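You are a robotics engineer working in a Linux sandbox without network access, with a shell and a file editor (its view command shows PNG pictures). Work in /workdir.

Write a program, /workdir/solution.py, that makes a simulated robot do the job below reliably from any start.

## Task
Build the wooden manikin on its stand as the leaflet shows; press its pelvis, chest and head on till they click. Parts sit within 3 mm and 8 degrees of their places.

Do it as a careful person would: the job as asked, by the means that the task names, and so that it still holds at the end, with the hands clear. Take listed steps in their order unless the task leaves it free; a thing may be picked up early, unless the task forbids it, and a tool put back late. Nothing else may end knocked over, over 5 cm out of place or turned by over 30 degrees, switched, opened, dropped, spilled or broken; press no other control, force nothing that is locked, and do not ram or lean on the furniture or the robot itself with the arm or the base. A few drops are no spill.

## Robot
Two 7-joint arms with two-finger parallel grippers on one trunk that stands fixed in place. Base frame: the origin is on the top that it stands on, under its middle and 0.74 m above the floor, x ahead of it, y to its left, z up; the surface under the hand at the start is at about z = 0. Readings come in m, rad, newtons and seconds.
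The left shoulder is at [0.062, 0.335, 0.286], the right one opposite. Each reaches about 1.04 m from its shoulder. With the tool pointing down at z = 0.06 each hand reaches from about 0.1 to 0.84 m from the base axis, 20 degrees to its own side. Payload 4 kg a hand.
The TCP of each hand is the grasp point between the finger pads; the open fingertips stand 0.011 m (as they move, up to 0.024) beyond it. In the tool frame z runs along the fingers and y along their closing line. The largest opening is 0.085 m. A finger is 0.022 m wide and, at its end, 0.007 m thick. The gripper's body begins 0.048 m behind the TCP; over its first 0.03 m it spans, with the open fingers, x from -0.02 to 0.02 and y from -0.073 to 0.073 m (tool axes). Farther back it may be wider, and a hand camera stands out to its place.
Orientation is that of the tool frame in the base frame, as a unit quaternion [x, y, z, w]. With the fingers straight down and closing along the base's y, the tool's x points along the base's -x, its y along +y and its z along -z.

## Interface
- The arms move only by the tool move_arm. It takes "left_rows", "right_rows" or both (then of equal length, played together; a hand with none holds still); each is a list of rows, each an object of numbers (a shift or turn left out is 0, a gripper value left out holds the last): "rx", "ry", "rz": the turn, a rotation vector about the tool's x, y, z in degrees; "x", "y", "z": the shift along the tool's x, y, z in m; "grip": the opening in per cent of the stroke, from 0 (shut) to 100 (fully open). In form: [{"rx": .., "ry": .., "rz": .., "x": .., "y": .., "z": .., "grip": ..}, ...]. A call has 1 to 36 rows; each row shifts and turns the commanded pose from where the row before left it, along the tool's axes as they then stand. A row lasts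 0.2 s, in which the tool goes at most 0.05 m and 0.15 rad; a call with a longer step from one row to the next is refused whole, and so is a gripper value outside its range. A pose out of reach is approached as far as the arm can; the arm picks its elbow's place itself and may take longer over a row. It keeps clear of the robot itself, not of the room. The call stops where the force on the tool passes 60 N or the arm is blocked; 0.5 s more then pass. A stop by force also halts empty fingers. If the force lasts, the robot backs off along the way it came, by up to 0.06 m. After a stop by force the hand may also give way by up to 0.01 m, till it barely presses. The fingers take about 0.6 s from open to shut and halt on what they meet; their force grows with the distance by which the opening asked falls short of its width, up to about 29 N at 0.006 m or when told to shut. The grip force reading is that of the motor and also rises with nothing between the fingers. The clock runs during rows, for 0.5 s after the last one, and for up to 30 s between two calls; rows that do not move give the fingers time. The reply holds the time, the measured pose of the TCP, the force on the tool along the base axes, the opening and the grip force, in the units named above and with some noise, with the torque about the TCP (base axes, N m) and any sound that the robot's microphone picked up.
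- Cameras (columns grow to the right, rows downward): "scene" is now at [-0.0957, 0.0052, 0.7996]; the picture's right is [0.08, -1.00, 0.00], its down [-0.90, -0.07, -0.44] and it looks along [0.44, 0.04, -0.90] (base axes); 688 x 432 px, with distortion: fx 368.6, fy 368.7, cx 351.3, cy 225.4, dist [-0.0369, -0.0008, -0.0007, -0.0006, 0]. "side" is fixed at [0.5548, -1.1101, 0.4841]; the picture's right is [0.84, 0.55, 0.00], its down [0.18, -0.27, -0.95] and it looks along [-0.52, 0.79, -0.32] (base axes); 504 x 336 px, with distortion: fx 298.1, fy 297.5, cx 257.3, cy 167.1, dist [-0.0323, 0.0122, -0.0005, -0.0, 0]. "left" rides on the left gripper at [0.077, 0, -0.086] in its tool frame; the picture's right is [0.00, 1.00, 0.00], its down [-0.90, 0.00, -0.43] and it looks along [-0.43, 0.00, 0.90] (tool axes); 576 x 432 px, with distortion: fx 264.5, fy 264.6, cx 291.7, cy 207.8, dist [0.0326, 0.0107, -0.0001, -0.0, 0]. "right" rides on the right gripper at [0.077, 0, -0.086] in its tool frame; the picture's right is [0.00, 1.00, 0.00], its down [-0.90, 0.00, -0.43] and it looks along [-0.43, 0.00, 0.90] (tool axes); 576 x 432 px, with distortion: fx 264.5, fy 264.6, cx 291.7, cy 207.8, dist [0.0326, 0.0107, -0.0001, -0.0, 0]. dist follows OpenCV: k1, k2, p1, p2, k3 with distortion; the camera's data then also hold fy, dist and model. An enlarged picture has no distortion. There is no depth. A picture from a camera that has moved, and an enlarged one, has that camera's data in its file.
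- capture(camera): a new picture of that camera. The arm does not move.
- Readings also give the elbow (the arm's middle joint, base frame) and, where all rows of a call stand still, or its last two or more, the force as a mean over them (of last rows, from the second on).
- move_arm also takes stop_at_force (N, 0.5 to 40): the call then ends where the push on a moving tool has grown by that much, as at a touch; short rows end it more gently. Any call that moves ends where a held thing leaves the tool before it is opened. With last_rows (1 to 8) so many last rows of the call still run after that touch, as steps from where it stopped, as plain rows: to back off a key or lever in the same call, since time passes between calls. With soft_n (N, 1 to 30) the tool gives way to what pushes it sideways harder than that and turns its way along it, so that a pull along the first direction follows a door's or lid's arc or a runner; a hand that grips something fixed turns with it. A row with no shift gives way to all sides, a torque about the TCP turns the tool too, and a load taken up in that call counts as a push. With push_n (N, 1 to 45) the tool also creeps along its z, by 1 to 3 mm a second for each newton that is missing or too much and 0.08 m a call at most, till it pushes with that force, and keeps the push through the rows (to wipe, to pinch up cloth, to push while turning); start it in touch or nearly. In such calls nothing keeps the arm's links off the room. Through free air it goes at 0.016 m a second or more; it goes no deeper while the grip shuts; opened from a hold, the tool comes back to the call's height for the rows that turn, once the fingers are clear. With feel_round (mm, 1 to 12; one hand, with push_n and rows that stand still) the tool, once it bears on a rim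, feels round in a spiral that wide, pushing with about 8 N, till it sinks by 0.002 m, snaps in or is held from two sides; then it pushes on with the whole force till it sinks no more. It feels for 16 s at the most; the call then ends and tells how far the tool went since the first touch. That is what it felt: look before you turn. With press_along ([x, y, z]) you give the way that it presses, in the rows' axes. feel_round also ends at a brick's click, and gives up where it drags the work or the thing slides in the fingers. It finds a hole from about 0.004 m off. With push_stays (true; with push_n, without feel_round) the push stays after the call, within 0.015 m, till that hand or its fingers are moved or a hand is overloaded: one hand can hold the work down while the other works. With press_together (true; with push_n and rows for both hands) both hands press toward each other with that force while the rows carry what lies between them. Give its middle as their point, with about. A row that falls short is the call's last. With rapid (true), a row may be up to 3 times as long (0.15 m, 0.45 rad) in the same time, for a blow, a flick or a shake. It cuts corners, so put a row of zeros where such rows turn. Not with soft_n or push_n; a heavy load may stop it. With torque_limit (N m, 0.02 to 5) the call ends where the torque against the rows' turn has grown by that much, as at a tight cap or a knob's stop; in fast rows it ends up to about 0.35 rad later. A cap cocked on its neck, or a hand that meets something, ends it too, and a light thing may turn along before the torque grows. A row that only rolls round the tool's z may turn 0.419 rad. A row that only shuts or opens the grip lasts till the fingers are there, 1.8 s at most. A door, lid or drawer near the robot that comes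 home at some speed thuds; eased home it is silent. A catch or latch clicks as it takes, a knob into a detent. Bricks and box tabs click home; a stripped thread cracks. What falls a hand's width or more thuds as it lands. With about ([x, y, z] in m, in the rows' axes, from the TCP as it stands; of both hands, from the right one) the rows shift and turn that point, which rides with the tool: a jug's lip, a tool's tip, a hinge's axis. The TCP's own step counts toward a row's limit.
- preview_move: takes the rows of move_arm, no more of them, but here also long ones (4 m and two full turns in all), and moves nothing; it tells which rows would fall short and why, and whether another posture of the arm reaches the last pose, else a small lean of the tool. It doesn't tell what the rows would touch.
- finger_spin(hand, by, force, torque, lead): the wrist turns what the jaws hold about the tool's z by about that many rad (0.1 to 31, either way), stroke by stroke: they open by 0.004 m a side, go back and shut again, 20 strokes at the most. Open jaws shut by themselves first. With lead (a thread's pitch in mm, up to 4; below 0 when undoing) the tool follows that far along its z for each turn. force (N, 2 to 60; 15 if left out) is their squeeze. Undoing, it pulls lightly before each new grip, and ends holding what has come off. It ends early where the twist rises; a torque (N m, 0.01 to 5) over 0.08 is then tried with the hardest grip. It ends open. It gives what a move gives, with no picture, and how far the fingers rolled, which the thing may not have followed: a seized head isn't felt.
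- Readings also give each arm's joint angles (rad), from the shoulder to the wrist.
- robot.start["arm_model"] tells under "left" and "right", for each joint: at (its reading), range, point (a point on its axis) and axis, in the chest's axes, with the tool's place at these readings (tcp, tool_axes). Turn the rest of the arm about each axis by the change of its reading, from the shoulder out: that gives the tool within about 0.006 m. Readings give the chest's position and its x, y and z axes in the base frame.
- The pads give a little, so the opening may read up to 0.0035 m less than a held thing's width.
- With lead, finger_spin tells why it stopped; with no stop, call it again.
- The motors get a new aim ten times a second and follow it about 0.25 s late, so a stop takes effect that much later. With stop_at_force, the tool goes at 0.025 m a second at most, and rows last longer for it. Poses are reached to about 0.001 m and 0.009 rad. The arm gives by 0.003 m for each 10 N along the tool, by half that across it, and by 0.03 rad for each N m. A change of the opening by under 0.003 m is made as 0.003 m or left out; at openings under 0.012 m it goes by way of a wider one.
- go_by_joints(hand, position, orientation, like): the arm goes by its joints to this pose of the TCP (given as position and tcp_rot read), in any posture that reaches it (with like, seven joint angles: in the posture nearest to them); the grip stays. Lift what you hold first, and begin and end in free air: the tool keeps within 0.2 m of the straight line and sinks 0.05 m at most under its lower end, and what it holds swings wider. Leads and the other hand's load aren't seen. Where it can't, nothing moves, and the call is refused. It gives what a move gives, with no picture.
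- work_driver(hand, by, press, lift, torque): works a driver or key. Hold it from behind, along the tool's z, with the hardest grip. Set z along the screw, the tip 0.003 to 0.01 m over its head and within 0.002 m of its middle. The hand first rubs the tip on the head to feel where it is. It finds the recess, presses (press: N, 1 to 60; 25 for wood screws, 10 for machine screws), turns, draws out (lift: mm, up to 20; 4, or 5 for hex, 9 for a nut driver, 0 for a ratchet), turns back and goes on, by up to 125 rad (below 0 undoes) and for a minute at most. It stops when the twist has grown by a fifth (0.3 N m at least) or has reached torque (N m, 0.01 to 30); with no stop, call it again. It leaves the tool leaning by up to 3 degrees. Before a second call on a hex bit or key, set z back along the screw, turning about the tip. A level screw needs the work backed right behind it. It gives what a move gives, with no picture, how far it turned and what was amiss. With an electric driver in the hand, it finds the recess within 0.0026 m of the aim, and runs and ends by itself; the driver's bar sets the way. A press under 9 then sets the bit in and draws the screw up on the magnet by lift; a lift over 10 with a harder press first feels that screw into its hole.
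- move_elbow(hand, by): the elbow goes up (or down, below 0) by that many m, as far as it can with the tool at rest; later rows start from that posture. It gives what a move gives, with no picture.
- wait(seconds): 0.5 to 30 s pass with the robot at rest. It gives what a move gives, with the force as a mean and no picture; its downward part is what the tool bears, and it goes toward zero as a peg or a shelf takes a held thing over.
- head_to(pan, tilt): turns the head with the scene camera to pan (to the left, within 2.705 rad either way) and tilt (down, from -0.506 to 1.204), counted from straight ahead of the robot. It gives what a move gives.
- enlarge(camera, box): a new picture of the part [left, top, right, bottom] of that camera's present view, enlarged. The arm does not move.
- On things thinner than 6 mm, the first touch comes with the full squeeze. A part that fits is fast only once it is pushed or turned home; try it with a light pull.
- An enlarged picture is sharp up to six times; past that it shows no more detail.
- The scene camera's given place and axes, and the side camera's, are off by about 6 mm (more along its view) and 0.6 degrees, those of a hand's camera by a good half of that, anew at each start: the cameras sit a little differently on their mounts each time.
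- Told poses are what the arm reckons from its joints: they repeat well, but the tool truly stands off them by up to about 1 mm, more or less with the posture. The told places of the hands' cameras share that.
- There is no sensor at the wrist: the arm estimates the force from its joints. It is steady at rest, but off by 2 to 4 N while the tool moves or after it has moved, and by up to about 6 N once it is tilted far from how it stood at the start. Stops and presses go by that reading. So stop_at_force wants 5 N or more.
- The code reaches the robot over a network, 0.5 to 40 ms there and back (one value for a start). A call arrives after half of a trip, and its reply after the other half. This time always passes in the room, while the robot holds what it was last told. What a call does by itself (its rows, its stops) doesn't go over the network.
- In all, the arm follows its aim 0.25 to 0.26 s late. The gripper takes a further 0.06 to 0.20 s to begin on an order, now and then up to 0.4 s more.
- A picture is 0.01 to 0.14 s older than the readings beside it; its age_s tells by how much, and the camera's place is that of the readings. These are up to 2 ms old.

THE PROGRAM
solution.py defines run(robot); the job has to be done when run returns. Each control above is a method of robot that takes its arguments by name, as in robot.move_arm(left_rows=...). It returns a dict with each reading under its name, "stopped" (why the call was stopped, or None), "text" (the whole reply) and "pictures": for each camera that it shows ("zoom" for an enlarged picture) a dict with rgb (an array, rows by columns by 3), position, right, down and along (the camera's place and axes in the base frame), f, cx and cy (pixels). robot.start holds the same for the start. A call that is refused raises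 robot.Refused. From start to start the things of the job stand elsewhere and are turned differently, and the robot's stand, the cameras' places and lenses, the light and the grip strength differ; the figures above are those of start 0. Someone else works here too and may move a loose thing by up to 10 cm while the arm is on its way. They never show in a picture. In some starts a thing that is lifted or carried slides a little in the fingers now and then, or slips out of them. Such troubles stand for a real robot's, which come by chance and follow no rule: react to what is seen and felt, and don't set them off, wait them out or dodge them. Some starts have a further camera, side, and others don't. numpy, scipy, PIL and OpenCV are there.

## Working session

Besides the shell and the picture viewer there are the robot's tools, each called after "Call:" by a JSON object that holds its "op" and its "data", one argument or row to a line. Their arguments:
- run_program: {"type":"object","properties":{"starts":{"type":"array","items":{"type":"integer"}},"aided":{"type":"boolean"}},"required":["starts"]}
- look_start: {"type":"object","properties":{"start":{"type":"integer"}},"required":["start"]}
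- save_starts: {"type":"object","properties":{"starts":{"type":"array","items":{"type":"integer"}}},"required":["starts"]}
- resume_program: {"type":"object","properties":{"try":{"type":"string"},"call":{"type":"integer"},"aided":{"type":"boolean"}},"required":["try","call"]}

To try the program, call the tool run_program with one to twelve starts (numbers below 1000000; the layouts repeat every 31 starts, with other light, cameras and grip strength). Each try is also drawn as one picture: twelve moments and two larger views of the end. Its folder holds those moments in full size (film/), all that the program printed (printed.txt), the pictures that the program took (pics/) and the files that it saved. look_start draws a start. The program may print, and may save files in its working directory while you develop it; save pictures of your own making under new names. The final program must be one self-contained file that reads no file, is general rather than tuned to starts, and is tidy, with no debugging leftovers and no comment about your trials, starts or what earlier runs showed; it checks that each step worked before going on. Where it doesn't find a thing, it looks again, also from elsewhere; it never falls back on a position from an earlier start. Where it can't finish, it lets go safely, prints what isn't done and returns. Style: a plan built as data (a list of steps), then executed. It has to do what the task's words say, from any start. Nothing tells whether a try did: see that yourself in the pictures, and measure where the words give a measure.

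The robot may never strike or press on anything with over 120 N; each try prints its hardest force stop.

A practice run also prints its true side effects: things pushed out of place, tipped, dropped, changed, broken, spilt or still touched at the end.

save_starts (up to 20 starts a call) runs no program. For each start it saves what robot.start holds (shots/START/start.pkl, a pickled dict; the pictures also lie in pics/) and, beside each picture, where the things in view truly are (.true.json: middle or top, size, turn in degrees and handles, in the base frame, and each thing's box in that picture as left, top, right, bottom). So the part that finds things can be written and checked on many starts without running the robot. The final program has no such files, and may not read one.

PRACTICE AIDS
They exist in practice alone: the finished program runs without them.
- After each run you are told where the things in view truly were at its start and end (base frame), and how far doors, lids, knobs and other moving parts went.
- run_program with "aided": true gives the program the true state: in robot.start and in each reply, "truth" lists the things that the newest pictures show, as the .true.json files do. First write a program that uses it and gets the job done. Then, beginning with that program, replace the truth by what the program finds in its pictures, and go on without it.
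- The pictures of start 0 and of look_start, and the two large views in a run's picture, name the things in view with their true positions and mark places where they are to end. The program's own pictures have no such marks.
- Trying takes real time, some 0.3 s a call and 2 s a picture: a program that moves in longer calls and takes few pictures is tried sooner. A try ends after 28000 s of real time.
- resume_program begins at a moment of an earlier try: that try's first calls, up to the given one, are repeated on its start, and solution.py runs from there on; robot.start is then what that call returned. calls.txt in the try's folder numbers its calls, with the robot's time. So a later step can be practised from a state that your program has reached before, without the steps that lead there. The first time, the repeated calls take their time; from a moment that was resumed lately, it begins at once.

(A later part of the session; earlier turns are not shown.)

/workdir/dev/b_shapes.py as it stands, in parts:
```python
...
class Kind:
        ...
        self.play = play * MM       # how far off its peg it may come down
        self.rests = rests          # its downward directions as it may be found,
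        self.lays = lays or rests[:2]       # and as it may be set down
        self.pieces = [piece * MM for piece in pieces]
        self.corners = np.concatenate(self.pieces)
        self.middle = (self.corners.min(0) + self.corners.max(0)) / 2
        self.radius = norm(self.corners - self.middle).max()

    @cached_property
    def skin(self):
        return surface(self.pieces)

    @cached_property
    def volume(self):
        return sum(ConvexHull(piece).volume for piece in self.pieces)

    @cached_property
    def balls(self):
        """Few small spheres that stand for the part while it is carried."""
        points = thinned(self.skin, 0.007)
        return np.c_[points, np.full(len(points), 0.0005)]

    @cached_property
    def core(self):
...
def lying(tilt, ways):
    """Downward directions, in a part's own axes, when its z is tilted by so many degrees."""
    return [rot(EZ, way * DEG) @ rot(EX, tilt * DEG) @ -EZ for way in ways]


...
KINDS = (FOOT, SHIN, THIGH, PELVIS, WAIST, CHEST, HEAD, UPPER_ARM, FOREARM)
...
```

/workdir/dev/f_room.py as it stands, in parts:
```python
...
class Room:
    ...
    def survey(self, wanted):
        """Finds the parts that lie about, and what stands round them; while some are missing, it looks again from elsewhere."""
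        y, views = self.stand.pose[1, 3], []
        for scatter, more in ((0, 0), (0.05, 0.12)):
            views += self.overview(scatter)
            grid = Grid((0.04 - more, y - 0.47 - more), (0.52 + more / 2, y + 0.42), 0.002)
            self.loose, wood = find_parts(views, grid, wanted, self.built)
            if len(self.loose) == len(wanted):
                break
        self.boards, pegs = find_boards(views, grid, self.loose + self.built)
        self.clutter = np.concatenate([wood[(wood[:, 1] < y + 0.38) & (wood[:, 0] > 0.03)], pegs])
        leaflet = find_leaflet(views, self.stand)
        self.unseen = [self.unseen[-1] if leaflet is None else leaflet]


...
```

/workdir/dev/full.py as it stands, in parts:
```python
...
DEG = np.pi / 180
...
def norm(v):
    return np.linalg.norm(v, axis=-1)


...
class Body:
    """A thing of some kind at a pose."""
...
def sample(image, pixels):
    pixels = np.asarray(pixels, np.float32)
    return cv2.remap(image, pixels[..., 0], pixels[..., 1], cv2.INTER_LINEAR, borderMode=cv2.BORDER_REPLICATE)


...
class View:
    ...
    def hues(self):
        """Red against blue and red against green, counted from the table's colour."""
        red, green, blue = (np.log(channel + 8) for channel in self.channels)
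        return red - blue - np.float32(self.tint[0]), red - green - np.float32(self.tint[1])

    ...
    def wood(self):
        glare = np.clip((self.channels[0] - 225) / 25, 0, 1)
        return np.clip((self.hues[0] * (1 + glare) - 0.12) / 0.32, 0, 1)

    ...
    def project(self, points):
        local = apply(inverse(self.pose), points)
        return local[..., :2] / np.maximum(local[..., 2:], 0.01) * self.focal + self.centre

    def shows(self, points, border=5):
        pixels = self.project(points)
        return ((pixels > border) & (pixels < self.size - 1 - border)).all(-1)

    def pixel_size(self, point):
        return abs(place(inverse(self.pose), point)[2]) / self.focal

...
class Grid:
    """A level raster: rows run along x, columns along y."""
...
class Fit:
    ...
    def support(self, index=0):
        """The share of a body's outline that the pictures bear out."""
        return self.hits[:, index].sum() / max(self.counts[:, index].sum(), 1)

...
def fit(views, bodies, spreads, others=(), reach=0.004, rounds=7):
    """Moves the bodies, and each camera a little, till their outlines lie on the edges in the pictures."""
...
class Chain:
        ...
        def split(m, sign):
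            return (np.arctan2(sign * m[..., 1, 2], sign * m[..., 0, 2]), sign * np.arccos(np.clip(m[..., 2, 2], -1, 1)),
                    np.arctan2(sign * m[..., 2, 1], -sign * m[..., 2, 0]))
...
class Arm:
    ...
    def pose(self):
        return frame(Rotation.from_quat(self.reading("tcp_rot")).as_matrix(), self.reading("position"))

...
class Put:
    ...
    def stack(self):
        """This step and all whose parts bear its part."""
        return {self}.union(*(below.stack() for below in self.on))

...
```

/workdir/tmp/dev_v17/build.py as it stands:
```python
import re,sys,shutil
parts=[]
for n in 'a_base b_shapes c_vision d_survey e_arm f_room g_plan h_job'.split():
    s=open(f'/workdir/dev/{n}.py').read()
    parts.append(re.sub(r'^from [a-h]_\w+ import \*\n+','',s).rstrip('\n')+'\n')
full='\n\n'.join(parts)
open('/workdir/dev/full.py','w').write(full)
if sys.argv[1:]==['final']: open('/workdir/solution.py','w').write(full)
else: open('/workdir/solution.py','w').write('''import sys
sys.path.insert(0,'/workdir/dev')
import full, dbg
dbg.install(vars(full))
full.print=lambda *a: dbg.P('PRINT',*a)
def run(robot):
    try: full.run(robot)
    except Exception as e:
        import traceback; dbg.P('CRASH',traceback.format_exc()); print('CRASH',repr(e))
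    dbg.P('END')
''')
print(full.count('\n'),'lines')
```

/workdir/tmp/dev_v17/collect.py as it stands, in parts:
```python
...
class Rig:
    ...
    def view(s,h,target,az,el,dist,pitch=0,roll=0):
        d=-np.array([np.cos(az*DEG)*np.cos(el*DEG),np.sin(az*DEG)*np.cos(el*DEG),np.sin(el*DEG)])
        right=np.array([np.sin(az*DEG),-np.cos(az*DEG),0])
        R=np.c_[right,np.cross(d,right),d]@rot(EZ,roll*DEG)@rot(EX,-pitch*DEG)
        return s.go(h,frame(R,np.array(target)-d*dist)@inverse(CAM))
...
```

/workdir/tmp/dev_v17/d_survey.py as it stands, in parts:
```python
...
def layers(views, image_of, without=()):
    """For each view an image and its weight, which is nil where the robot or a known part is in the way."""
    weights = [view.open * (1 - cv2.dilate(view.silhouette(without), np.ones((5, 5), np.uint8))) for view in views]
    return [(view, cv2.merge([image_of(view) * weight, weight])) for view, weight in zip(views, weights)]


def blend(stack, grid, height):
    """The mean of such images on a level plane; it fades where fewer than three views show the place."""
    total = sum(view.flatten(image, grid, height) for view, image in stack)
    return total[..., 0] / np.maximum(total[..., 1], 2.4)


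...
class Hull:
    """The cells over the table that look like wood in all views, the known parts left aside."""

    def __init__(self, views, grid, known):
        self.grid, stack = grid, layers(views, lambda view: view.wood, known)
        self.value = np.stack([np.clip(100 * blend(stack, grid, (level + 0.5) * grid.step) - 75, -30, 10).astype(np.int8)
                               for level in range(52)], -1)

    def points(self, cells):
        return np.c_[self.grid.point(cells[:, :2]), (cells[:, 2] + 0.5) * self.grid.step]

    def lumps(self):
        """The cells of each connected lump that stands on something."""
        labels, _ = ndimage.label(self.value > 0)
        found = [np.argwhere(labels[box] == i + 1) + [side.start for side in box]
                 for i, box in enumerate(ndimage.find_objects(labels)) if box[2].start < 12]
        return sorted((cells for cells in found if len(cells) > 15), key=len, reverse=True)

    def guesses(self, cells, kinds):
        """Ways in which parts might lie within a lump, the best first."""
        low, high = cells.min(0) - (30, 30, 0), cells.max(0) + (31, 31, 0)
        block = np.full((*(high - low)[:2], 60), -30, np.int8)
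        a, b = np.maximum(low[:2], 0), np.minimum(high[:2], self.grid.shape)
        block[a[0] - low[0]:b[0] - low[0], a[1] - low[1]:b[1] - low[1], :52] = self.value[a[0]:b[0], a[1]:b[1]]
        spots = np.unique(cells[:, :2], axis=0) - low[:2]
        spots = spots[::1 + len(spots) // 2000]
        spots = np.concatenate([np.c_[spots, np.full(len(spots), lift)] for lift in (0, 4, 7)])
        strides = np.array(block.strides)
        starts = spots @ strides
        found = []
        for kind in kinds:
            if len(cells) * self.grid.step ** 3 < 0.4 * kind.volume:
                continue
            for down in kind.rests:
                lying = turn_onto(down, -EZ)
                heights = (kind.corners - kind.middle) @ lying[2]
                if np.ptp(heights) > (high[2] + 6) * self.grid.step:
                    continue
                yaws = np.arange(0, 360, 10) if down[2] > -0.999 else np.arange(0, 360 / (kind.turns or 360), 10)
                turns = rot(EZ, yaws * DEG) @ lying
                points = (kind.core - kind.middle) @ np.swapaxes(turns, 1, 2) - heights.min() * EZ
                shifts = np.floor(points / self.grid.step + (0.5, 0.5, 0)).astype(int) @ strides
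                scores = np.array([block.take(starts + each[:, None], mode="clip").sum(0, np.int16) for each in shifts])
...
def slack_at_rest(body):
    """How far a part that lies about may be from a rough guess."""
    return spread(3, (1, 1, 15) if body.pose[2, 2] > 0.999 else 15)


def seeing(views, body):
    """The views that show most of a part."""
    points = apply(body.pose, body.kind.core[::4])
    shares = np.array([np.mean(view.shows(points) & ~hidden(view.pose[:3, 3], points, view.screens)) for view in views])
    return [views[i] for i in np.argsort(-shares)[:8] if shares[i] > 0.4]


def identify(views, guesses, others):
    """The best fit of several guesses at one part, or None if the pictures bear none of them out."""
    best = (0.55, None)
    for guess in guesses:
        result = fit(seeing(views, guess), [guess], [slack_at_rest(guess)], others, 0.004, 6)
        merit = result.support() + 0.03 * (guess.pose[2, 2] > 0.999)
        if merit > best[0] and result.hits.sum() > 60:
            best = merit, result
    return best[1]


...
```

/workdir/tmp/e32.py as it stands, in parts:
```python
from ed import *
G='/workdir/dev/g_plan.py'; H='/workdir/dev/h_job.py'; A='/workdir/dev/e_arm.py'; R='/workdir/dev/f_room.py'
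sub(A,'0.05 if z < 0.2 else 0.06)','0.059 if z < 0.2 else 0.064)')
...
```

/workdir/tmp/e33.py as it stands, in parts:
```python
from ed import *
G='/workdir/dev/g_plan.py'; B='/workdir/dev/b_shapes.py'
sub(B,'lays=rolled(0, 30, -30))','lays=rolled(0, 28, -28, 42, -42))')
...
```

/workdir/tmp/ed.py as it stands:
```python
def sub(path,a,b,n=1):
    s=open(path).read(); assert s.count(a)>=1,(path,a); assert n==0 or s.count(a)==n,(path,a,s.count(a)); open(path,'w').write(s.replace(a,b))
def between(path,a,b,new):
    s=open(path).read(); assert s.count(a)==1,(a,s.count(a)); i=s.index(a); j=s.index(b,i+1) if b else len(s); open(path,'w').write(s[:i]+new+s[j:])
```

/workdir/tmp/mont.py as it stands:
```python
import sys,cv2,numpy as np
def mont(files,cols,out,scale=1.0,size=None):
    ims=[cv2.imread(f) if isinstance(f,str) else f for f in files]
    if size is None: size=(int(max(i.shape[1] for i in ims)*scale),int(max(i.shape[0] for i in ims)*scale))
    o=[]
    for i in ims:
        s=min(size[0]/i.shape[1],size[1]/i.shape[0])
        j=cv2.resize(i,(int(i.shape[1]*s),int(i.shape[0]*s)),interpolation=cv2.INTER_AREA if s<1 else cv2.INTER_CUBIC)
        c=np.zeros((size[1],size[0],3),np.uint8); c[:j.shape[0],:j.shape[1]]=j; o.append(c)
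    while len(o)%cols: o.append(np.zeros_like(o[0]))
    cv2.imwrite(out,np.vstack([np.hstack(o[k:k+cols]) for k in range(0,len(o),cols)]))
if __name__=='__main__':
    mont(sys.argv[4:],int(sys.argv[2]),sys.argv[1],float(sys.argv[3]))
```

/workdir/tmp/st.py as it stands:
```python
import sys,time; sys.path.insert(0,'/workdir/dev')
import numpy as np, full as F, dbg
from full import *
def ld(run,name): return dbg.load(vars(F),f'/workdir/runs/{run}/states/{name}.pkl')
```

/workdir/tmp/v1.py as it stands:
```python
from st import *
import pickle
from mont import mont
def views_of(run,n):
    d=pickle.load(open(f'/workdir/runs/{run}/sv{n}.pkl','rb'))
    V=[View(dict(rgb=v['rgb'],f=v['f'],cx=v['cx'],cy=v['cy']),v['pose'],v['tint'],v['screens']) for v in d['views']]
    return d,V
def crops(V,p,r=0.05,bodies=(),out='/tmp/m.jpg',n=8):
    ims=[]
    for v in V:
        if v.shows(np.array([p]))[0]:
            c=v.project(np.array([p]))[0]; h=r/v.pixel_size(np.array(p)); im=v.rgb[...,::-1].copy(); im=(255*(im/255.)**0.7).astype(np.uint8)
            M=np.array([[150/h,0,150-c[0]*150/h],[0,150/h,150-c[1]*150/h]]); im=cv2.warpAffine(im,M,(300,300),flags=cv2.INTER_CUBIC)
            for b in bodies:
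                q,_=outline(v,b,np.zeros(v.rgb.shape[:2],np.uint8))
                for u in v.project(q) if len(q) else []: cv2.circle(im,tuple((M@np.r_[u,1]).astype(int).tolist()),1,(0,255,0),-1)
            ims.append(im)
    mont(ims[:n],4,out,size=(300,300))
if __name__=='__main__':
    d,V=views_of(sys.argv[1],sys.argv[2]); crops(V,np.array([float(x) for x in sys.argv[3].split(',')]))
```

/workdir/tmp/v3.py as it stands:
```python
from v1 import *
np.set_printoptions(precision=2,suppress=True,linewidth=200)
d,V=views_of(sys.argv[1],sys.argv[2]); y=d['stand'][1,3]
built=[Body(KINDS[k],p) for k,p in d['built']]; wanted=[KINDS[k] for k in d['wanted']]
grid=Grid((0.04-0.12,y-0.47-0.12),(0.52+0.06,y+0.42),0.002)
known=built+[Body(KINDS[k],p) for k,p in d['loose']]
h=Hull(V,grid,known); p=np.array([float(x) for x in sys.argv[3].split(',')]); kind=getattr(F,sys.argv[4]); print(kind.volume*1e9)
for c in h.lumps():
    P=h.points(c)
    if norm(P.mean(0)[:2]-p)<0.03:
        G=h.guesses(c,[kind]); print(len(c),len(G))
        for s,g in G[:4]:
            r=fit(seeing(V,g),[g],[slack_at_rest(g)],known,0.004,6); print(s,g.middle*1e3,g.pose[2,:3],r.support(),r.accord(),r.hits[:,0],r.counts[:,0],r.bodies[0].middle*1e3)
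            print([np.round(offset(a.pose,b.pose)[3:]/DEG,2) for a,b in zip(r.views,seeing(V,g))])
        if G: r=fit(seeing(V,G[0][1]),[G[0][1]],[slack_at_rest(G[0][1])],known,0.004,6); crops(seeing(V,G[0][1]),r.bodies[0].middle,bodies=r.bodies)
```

```bash
cd /workdir; cp -r dev tmp/dev_v18; ls runs/026_start17/*.pkl runs/026_start19/*.pkl; ls runs/*/sv*.pkl | wc -l; cat dev/dbg.py | sed -n 1,150p
```

```text
runs/026_start17/sv1.pkl
runs/026_start17/sv2.pkl
runs/026_start17/sv3.pkl
runs/026_start17/sv4.pkl
runs/026_start17/sv5.pkl
runs/026_start19/sv1.pkl
runs/026_start19/sv2.pkl
runs/026_start19/sv3.pkl
runs/026_start19/sv4.pkl
runs/026_start19/sv5.pkl
runs/026_start19/sv6.pkl
runs/026_start19/sv7.pkl
runs/026_start19/sv8.pkl
129
"""Development wrapper: logs calls and fits."""
import sys,time,pickle,traceback,functools,os
sys.path.insert(0,'/workdir/tmp')
import numpy as np, cv2
cv2.setNumThreads(1)
from mont import mont
np.set_printoptions(precision=2,suppress=True,linewidth=200)
T0=time.time(); F=None; DEPTH=[0]; N=[0]; NF=[0]; STATE={}
def P(*a):
    global F
    if F is None: F=open('log.txt','w')
    print(f'{time.time()-T0:5.0f} c{N[0]:<4d}'+' '*DEPTH[0],*a,file=F,flush=True)
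def short(x):
    if hasattr(x,'hand') and hasattr(x,'chain'): return x.hand
    if hasattr(x,'kind') and hasattr(x,'middle'): return f'{x.kind.name}@{x.middle*1e3}'
    if type(x).__name__ in('Put','Press'): return str(x)
    if type(x).__name__=='Grasp':
        t=x.part.pose@np.linalg.inv(x.grip)
        return f'G({x.arm.hand} {short(x.part)} w{x.width*1e3:.1f} gap{x.gap*1e3:.1f} cost{x.cost:.1f} z{t[:3,2]} rise{x.target.rise*1e3:.0f})'
    if isinstance(x,float): return '%.4f'%x
    return ''
def dump(name):
    M=STATE['M']; b=STATE.get('builder')
    if b is None: return
    class Pk(pickle.Pickler):
        def persistent_id(s,o):
            if isinstance(o,M['Kind']): return o.name
            if o is b.room.link.robot: return 'robot'
            if isinstance(o,np.ndarray) and o.ndim==3 and o.dtype==np.uint8: return 'img'
            if isinstance(o,M['Chore']): return 'chore'+o.words
    os.makedirs('states',exist_ok=True); Pk(open(f'states/{name}.pkl','wb')).dump(b)
def load(M,path,robot=None):
    kinds={k.name:k for k in M['KINDS']+(M['STAND'],)}; kinds.update({'chore'+s.words:s for s in M['make_plan']() if isinstance(s,M['Chore'])})
    class Up(pickle.Unpickler):
        def persistent_load(s,p): return robot if p=='robot' else np.zeros((1,1,3),np.uint8) if p=='img' else kinds[p]
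        def find_class(s,mod,name):
            if mod=='full':
                o=M[name.split('.')[0]]
                for n in name.split('.')[1:]: o=getattr(o,n)
                return o
            return super().find_class(mod,name)
    b=Up(open(path,'rb')).load()
    if not hasattr(b.room,'missed'): b.room.missed=[]
    for a in b.room.arms: a.column[:,3]=np.where(a.column[:,2]<0.2,0.059,0.064)
    if robot is not None: b.room.link.state.update(robot.start)
    return b
def trace(cls,name):
    f=getattr(cls,name)
    @functools.wraps(f)
    def g(self,*a,**k):
        if name in('put','press','inspect','recover'): STATE['builder']=self; dump('s%d'%N[0])
        P(name,*[short(x) for x in a]); DEPTH[0]+=1
        try: return f(self,*a,**k)
        except Exception as e:
            if not getattr(e,'told',0):
                e.told=1; P('!!',type(e).__name__,e)
                if type(e).__name__ not in('Trouble','NoWay'): P(traceback.format_exc())
                dump('t%d'%N[0])
            raise
        finally: DEPTH[0]-=1
    setattr(cls,name,g)
def install(M,pics=True):
    """M: dict of module globals that hold the names."""
    STATE['M']=M; Link=M['Link']; call=Link.call
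    def call2(self,control,**k):
        N[0]+=1; STATE['link']=self
        try: r=call(self,control,**k)
        except Exception as e:
            P('  > REFUSED',control,e,{a:(np.array(b) if isinstance(b,list) and not a.endswith('rows') else '') for a,b in k.items()},k.get('hand'),np.array(self.state.get(str(k.get('hand'))+'_joint angles')),np.array(self.state.get(str(k.get('hand'))+'_position'))); raise
        odd=[l for l in r.get('text','').split('\n') if not l.startswith(('left_','right_','chest','head','t:','heard','stopped')) and 'joints allow' not in l] if control in('move_arm','go_by_joints') else []
        if odd: P('   ODD',odd)
        snd=[l for l in r.get('text','').split('\n') if 'heard' in l.lower()]
        if 'feel_round' in k: P('   TEXT',{a:b for a,b in r.items() if not a.startswith(('left','right','chest','head','pictures','text','truth'))},[l for l in r['text'].split('\n') if not l.startswith(('left','right','chest','head'))])
        if r.get('stopped') or snd or 'stop_at_force' in k or 'push_n' in k:
            h=k.get('hand') or ('left' if 'left_rows' in k else 'right')
            P('  >',control,h,{a:b for a,b in k.items() if not a.endswith('rows') and a not in('position','orientation','like')},r.get('stopped'),snd,'pos',np.array(r[h+'_position'])*1e3,'F',np.array(r[h+'_contact_force']))
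        return r
    Link.call=call2
    for c,names in (('Room','find_stand calibrate survey'),('Handler','pick check_load bring let_go set_down put_aside free_hands'),('Builder','choose sight settle thread seat put press recover inspect review check_seat reopen note')):
        for n in names.split():
            if n in vars(M[c]): trace(M[c],n)
    B=M['Builder']; hl=B.height_left
    def hl2(self,arm,step,bearers):
        r=hl(self,arm,step,bearers); P('height_left %.1f'%(r*1e3),'exact',arm.exact_pose()[:3,3]*1e3); return r
    B.height_left=hl2
    H=M['Handler']; cl=H.check_load
    def cl2(self,arm):
        a=arm.load; cl(self,arm); b=arm.load; R=arm.pose[:3,:3]
        d=1e3*R@(b.middle-a.middle); r=np.degrees(M['offset'](b.pose,a.pose)[3:])
        if np.linalg.norm(d)>1.5 or np.linalg.norm(r)>4: P('SLID',a.kind.name,d,r)
    H.check_load=cl2
    R=M['Room']; sv=R.survey; ov=R.overview; got=[]
    def ov2(self,*a):
        v=ov(self,*a); got.extend(v); return v
    def sv2(self,wanted):
        got.clear(); sv(self,wanted); P('found',len(self.loose),'of',len(wanted),'views',len(got),[k.name for k in set(wanted) if wanted.count(k)>sum(b.kind is k for b in self.loose)])
        K=M['KINDS']; STATE['ns']=STATE.get('ns',0)+1
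        pickle.dump(dict(views=[dict(rgb=v.rgb,f=v.focal,cx=v.centre[0],cy=v.centre[1],pose=v.pose,tint=v.tint,screens=v.screens) for v in got] if STATE['ns']>1 else [],stand=self.stand.pose,
          wanted=[K.index(k) for k in wanted],loose=[(K.index(b.kind),b.pose) for b in self.loose],built=[(K.index(b.kind),b.pose) for b in self.built],boards=self.boards,clutter=self.clutter,unseen=self.unseen,furniture=self.furniture),open('sv%d.pkl'%STATE['ns'],'wb'))
    wt=R.watch
    def wt2(self,arm,*a):
        v=wt(self,arm,*a)
        if v is None: P('NOVIEW',arm.hand); dump('w%d'%N[0])
        return v
    R.watch=wt2
    R.survey=sv2; R.overview=ov2
    st=B.settle
    def st2(self,arm,goal,play):
        n=N[0]; r=st(self,arm,goal,play); P('settled in',(N[0]-n-1)//2-1,'miss',1e3*(goal[:3,3]-M['place'](r,arm.load.pose[:3,3])),'rot',np.degrees(M['offset'](goal,r@arm.load.pose)[3:]),'exact',arm.exact_pose()[:3,3]*1e3); return r
    B.settle=st2
    fit=M['fit']; offset=M['offset']
    def fit2(views,bodies,spreads,*a,**k):
        r=fit(views,bodies,spreads,*a,**k)
        r.first=list(bodies); who=sys._getframe(1).f_code.co_name
        if who in('identify','match_marks'): return r
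        if not QUIET[0]: show(r,bodies,who)
        return r
    lk=M['likeliest']; QUIET=[0]
    def lk2(fits):
        got=[]
        def each():
            for f in fits: got.append(f); yield f
        QUIET[0]=1
        try: r=lk(each())
        finally: QUIET[0]=0
        who=sys._getframe(1).f_code.co_name
        show(got[0],got[0].first,who)
        if r is not got[0]: show(r,got[0].first,who+' ALT%d/%d'%([g is r for g in got].index(True),len(got)))
        return r
    M['likeliest']=lk2
    def show(r,bodies,who):
        views=r.views
        NF[0]+=1
        P(f'fit{NF[0]}',who,' | '.join(f'{b.kind.name} d{np.round(1e3*(n.middle-b.middle),1)} r{np.round(np.degrees(offset(n.pose,b.pose)[3:]),1)} '+','.join('%d-%d/%d'%(h,m,c) for h,m,c in zip(r.hits[:,i],r.misses[:,i],r.counts[:,i]))+' a%.2f'%r.accord(i) for i,(b,n) in enumerate(zip(bodies,r.bodies))),
          'doubt %.3f'%(1e3*r.doubt(r.bodies[0].pose[:3,3])) if len(bodies)>1 else '')
        if pics and views:
            ims=[]
            for v in r.views:
                im=v.rgb[...,::-1].copy(); im=(255*(im/255.)**0.7).astype(np.uint8)
                for b in r.bodies:
                    tr=M['mark_outline'] if b.kind is M['STAND'] else M['outline']
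                    p,_=tr(v,b,np.zeros(im.shape[:2],np.uint8))
                    if len(p):
                        hid=M['hidden'](v.pose[:3,3],p,v.screens)
                        for q,h in zip(v.project(p),hid): cv2.circle(im,tuple((q.clip(-1e4,1e4)*16).astype(int).tolist()),16,(255,0,0) if h else (0,255,0),-1,cv2.LINE_AA,4)
                ims.append(im)
            os.makedirs('fits',exist_ok=True); mont(ims,len(ims),f'fits/{NF[0]}.jpg',size=(480,400))
    M['fit']=fit2
```

```bash
cd /workdir/tmp; time python v3.py 026_start17 4 0.258,0.358 FOREARM; python v1.py 026_start17 4 0.258,0.358,0.05
```

```text
7976.730233067878
510 0
real	0m5.997s
user	0m6.559s
sys	0m0.260s
```

View /tmp/m.jpg

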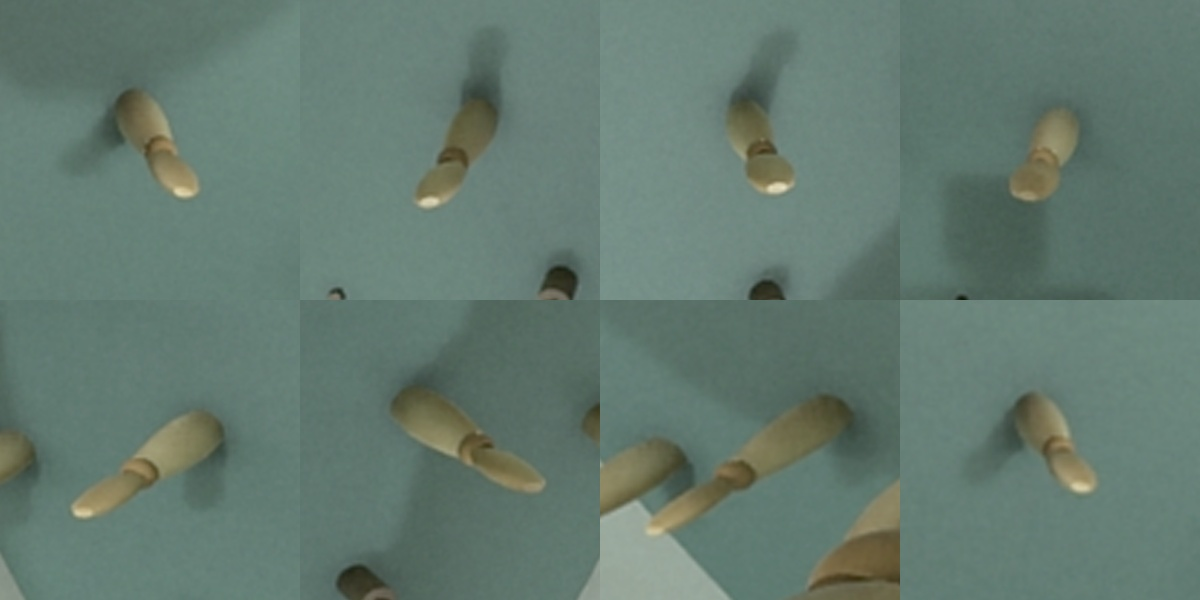

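```bash
cd /workdir/tmp; cat > v4.py <<'E'
from v1 import *
np.set_printoptions(precision=2,suppress=True,linewidth=200)
d,V=views_of(sys.argv[1],sys.argv[2]); p=np.array([float(x) for x in sys.argv[3].split(',')])
ims=[]
for v in V:
    if v.shows(np.array([p]))[0]:
        c=v.project(np.array([p]))[0]; h=0.05/v.pixel_size(p)
        M=np.array([[150/h,0,150-c[0]*150/h],[0,150/h,150-c[1]*150/h]])
        w=cv2.warpAffine(v.wood,M,(300,300)); hh=cv2.warpAffine(v.hues[0],M,(300,300))
        im=cv2.applyColorMap(np.uint8(np.clip((hh+0.4)/1.2,0,1)*255),cv2.COLORMAP_JET)
        ims.append(cv2.cvtColor(np.uint8(w*255),cv2.COLOR_GRAY2BGR))
        q=np.array([[*p[:2],z] for z in (0.02,0.03,0.04,0.05,0.06,0.07,0.08)])
        print(v.tint,v.pose[:3,3],sample(v.hues[0],v.project(q)[None]),sample(v.open,v.project(q)[None]))
mont(ims[:12],4,'/tmp/m.jpg',size=(300,300))
E
python v4.py 026_start17 4 0.258,0.358,0.05
```

```text
[-0.03 -0.13] [0.12 0.2  0.49] [[0.53 0.53 0.5  0.7  0.51 0.51 0.47]] [[1. 1. 1. 1. 1. 1. 1.]]
[-0.03 -0.13] [0.4  0.2  0.49] [[0.49 0.52 0.56 0.66 0.5  0.42 0.5 ]] [[1. 1. 1. 1. 1. 1. 1.]]
[-0.03 -0.13] [0.4  0.42 0.49] [[0.46 0.46 0.46 0.69 0.48 0.55 0.63]] [[1. 1. 1. 1. 1. 1. 1.]]
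[-0.03 -0.13] [0.12 0.42 0.49] [[0.42 0.43 0.42 0.54 0.64 0.54 0.63]] [[1. 1. 1. 1. 1. 1. 1.]]
[-0.03 -0.13] [0.12 0.66 0.49] [[0.42 0.44 0.44 0.42 0.57 0.14 0.32]] [[1. 1. 1. 1. 1. 1. 1.]]
[-0.03 -0.13] [0.4  0.66 0.49] [[0.46 0.47 0.45 0.37 0.43 0.27 0.22]] [[1. 1. 1. 1. 1. 1. 1.]]
[-0.03 -0.13] [0.12 0.88 0.49] [[0.49 0.5  0.47 0.43 0.54 0.07 0.35]] [[1. 1. 1. 1. 1. 1. 1.]]
[-0.03 -0.13] [0.11 0.18 0.58] [[0.48 0.52 0.55 0.59 0.46 0.49 0.45]] [[1. 1. 1. 1. 1. 1. 1.]]
[-0.03 -0.13] [0.32 0.23 0.59] [[0.44 0.46 0.56 0.49 0.37 0.36 0.41]] [[1. 1. 1. 1. 1. 1. 1.]]
[-0.03 -0.13] [0.28 0.43 0.59] [[0.4  0.42 0.49 0.54 0.56 0.57 0.52]] [[1. 1. 1. 1. 1. 1. 1.]]
[-0.03 -0.13] [0.18 0.44 0.59] [[0.4  0.42 0.43 0.51 0.58 0.56 0.59]] [[1. 1. 1. 1. 1. 1. 1.]]
[-0.03 -0.13] [0.12 0.64 0.59] [[0.41 0.42 0.42 0.4  0.55 0.31 0.35]] [[1. 1. 1. 1. 1. 1. 1.]]
[-0.03 -0.13] [0.3  0.73 0.59] [[0.43 0.45 0.45 0.4  0.53 0.24 0.28]] [[1. 1. 1. 1. 1. 1. 1.]]
[-0.03 -0.13] [0.05 0.83 0.55] [[0.44 0.48 0.46 0.44 0.65 0.24 0.49]] [[1. 1. 1. 1. 1. 1. 1.]]
```

View /tmp/m.jpg

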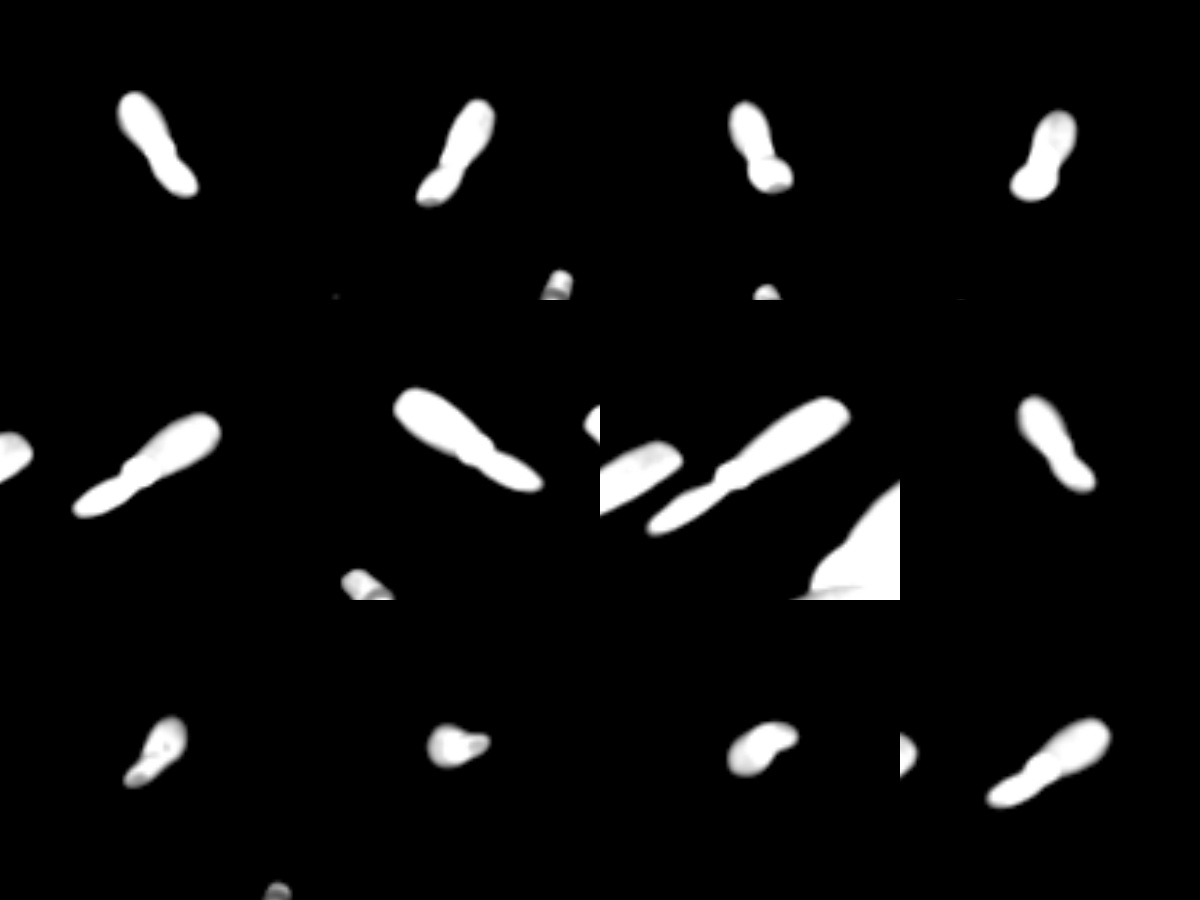

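```bash
cd /workdir/tmp; cat > e1.py <<'E'
from ed import *
p='/workdir/dev/d_survey.py'
sub(p,'''    """The cells over the table that look like wood in all views, the known parts left aside."""

    def __init__(self, views, grid, known):
        self.grid, stack = grid, layers(views, lambda view: view.wood, known)
        self.value = np.stack([np.clip(100 * blend(stack, grid, (level + 0.5) * grid.step) - 75, -30, 10).astype(np.int8)
''','''    """The cells over the table that look like wood in so many per cent of the views, the known parts left aside."""

    def __init__(self, views, grid, known, quorum):
        self.grid, stack = grid, layers(views, lambda view: view.wood, known)
        self.value = np.stack([np.clip(100 * blend(stack, grid, (level + 0.5) * grid.step) - quorum, -30, 10).astype(np.int8)
''')
sub(p,'''    def guesses(self, cells, kinds):
        """Ways in which parts might lie within a lump, the best first."""''','''    def guesses(self, cells, kinds, propped):
        """Ways in which parts might lie within a lump, at rest on the level or propped at any angle; the best first."""''')
sub(p,'''            if len(cells) * self.grid.step ** 3 < 0.4 * kind.volume:
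                continue
            for down in kind.rests:
''','''            if not 0.4 < len(cells) * self.grid.step ** 3 / kind.volume < (5 if propped else np.inf):
                continue
            for down in kind.slants if propped else kind.rests:
''')
between(p,'def identify(',None,'''def identify(views, guesses, others, least):
    """The best fit of several guesses at one part, or None if the pictures bear none of them out by the least share."""
    best = (least, None)
    for guess in guesses:
        result = fit(seeing(views, guess), [guess], [slack_at_rest(guess)], others, 0.004, 6)
        merit = result.support() + 0.03 * (guess.pose[2, 2] > 0.999)
        if merit > best[0] and result.hits.sum() > 60:
            best = merit, result.bodies[0]
    return best[1]


def find_parts(views, grid, wanted, known):
    """The parts of the wanted kinds that lie about. While some are missing, it tries a fuller hull, and then propped parts."""
    found, searches = [], deque([(75, False, 0.55), (55, False, 0.65), (60, True, 0.65)])
    while searches and len(found) < len(wanted):
        (quorum, propped, least), before = searches[0], len(found)
        hull = Hull(views, grid, known + found, quorum)
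        for cells in hull.lumps():
            missing = [kind for kind in KINDS if wanted.count(kind) > sum(body.kind is kind for body in found)]
            guesses = hull.guesses(cells, missing, propped)
            likely = [guess for score, guess in guesses[:8] if score > 0.6 * guesses[0][0]]
            found += filter(None, [identify(views, likely, known + found, least)])
        if len(found) == before:
            searches.popleft()
    return found


def find_clutter(views, grid, parts):
    """Points of whatever wood is there besides the parts."""
    hull = Hull(views, grid, parts, 75)
    return hull.points(np.concatenate([np.zeros((0, 3), int)] + hull.lumps()))
''')
p='/workdir/dev/b_shapes.py'
sub(p,'''    @cached_property
    def volume(self):''','''    @cached_property
    def slants(self):
        """Downward directions all round, as for a part that is propped on something."""
        return [down for tilt in range(15, 180, 20)
                for down in lying(tilt, np.arange(0, 360 / (self.turns or 360), 22 / np.sin(tilt * DEG)))]

    @cached_property
    def volume(self):''')
p='/workdir/dev/f_room.py'
sub(p,"self.loose, wood = find_parts(","self.loose = find_parts(")
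sub(p,'''        self.clutter = np.concatenate([wood[''','''        wood = find_clutter(views, grid, self.loose + self.built)
        self.clutter = np.concatenate([wood[''')
E
python e1.py; python ../dev/build.py; cat > v5.py <<'E'
from v1 import *
import glob
np.set_printoptions(precision=2,suppress=True,linewidth=200)
for a in sys.argv[1:]:
    run,n=a.split(':')
    d,V=views_of(run,n); y=d['stand'][1,3]
    if not V: continue
    built=[Body(KINDS[k],p) for k,p in d['built']]; wanted=[KINDS[k] for k in d['wanted']]; old=[Body(KINDS[k],p) for k,p in d['loose']]
    t=time.time(); grid=Grid((0.04,y-0.47),(0.52,y+0.42),0.002)
    L=find_parts(V[:16],grid,wanted,built)
    print(a,'views',len(V),'wanted',len(wanted),'old',len(old),'new',len(L),'%.0fs'%(time.time()-t),flush=True)
    for b in L:
        if not any(o.kind is b.kind and norm(o.middle-b.middle)<0.003 for o in old):
            r=fit(seeing(V,b),[b],[slack_at_rest(b)],built+[o for o in L if o is not b],0.004,6)
            print('   NEW',b.kind.name,b.middle*1e3,b.pose[2,:3],'sup %.2f'%r.support()); crops(seeing(V,b),b.middle,bodies=[b])
    for o in old:
        if not any(o.kind is b.kind and norm(o.middle-b.middle)<0.003 for b in L): print('   LOST',o.kind.name,o.middle*1e3)
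E
python v5.py 026_start17:2 026_start17:3 026_start17:4 026_start19:2 026_start19:3
```

```text
2337 lines
026_start17:2 views 16 wanted 8 old 8 new 8 10s
026_start17:3 views 32 wanted 3 old 1 new 3 8s
   NEW forearm [260.42 357.04  53.8 ] [-0. -0.  1.] sup 0.83
   NEW forearm [259.95 286.12  53.23] [-0.01 -0.    1.  ] sup 0.96
026_start17:4 views 30 wanted 2 old 0 new 2 7s
   NEW forearm [260.05 356.22  53.76] [-0. -0.  1.] sup 0.83
   NEW forearm [259.77 286.47  54.12] [-0.01 -0.    1.  ] sup 0.87
026_start19:2 views 32 wanted 14 old 13 new 14 18s
   NEW foot [261.27 744.41  22.86] [-0.1   0.56  0.82] sup 0.96
026_start19:3 views 32 wanted 13 old 12 new 13 17s
   NEW foot [261.66 744.57  22.07] [-0.1   0.56  0.82] sup 0.95
```

View /tmp/m.jpg

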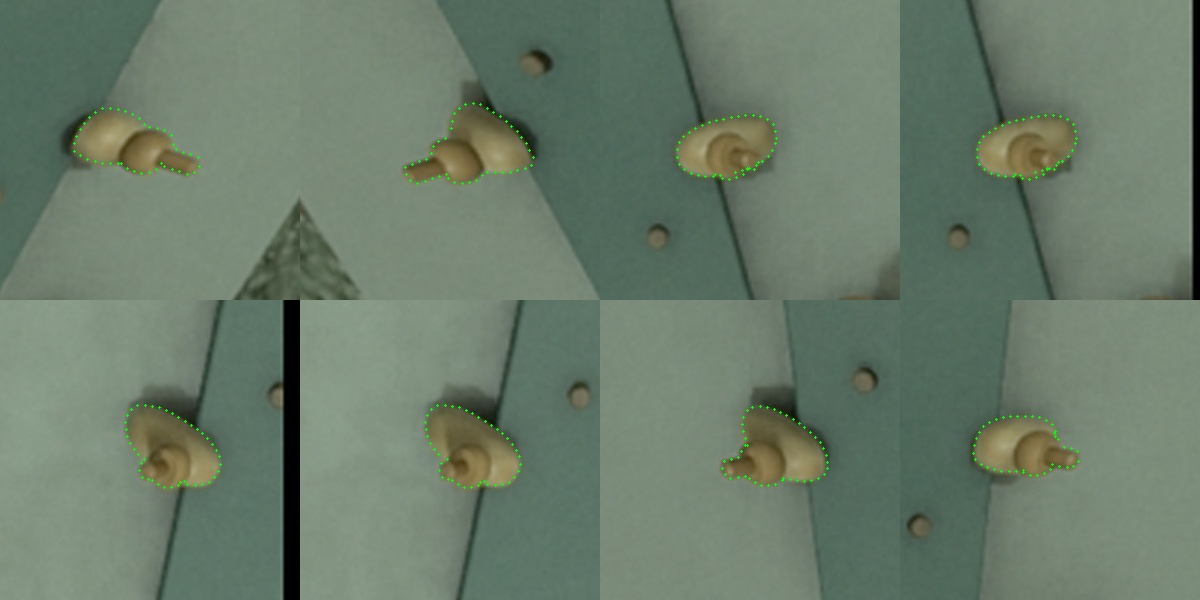

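```bash
cd /workdir/tmp; L=$(for f in ../runs/02[0-6]*/sv*.pkl; do s=$(stat -c %s $f); if [ $s -gt 1000000 ]; then r=$(basename $(dirname $f)); n=$(basename $f .pkl); echo $r:${n#sv}; fi; done); echo $L | wc -w; A=$(echo $L | tr ' ' '\n' | awk 'NR%2==0' | grep -v "026_start1[79]"); B=$(echo $L | tr ' ' '\n' | awk 'NR%2==1'| grep -v "026_start1[79]"); export OMP_NUM_THREADS=1; (timeout 500 python v5.py $A > /tmp/a.txt 2>&1 &  timeout 500 python v5.py $B > /tmp/b.txt 2>&1; wait); cat /tmp/a.txt /tmp/b.txt
```

```text
34
020_start1:3 views 16 wanted 14 old 14 new 14 7s
020_start11:3 views 32 wanted 3 old 3 new 2 10s
   NEW forearm [ 124.17 -353.91   10.55] [-0.15 -0.99 -0.05] sup 0.58
   LOST upper arm [ 125.4  -359.92    9.7 ]
   LOST forearm [ 244.46 -265.23   53.35]
020_start11:5 views 16 wanted 3 old 3 new 2 9s
   NEW forearm [ 125.03 -354.16   10.77] [ 0.88  0.48 -0.04] sup 0.55
   LOST upper arm [ 125.42 -358.92   10.19]
   LOST forearm [ 244.47 -265.26   53.11]
020_start11:7 views 16 wanted 3 old 3 new 3 5s
020_start13:3 views 16 wanted 3 old 3 new 3 3s
020_start13:5 views 32 wanted 3 old 2 new 2 14s
020_start13:7 views 32 wanted 3 old 2 new 2 9s
020_start4:2 views 16 wanted 10 old 10 new 10 7s
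022_start11:3 views 16 wanted 3 old 3 new 3 3s
022_start11:5 views 16 wanted 3 old 3 new 3 3s
020_start1:2 views 16 wanted 14 old 14 new 14 7s
020_start11:2 views 16 wanted 3 old 3 new 3 4s
020_start11:4 views 16 wanted 3 old 3 new 3 5s
020_start11:6 views 16 wanted 3 old 3 new 3 3s
020_start13:2 views 16 wanted 3 old 3 new 3 3s
020_start13:4 views 16 wanted 3 old 3 new 3 3s
020_start13:6 views 32 wanted 3 old 2 new 2 8s
020_start14:2 views 16 wanted 6 old 6 new 6 6s
022_start11:2 views 16 wanted 3 old 3 new 3 3s
022_start11:4 views 16 wanted 3 old 3 new 3 3s
022_start11:6 views 16 wanted 3 old 3 new 3 3s
```

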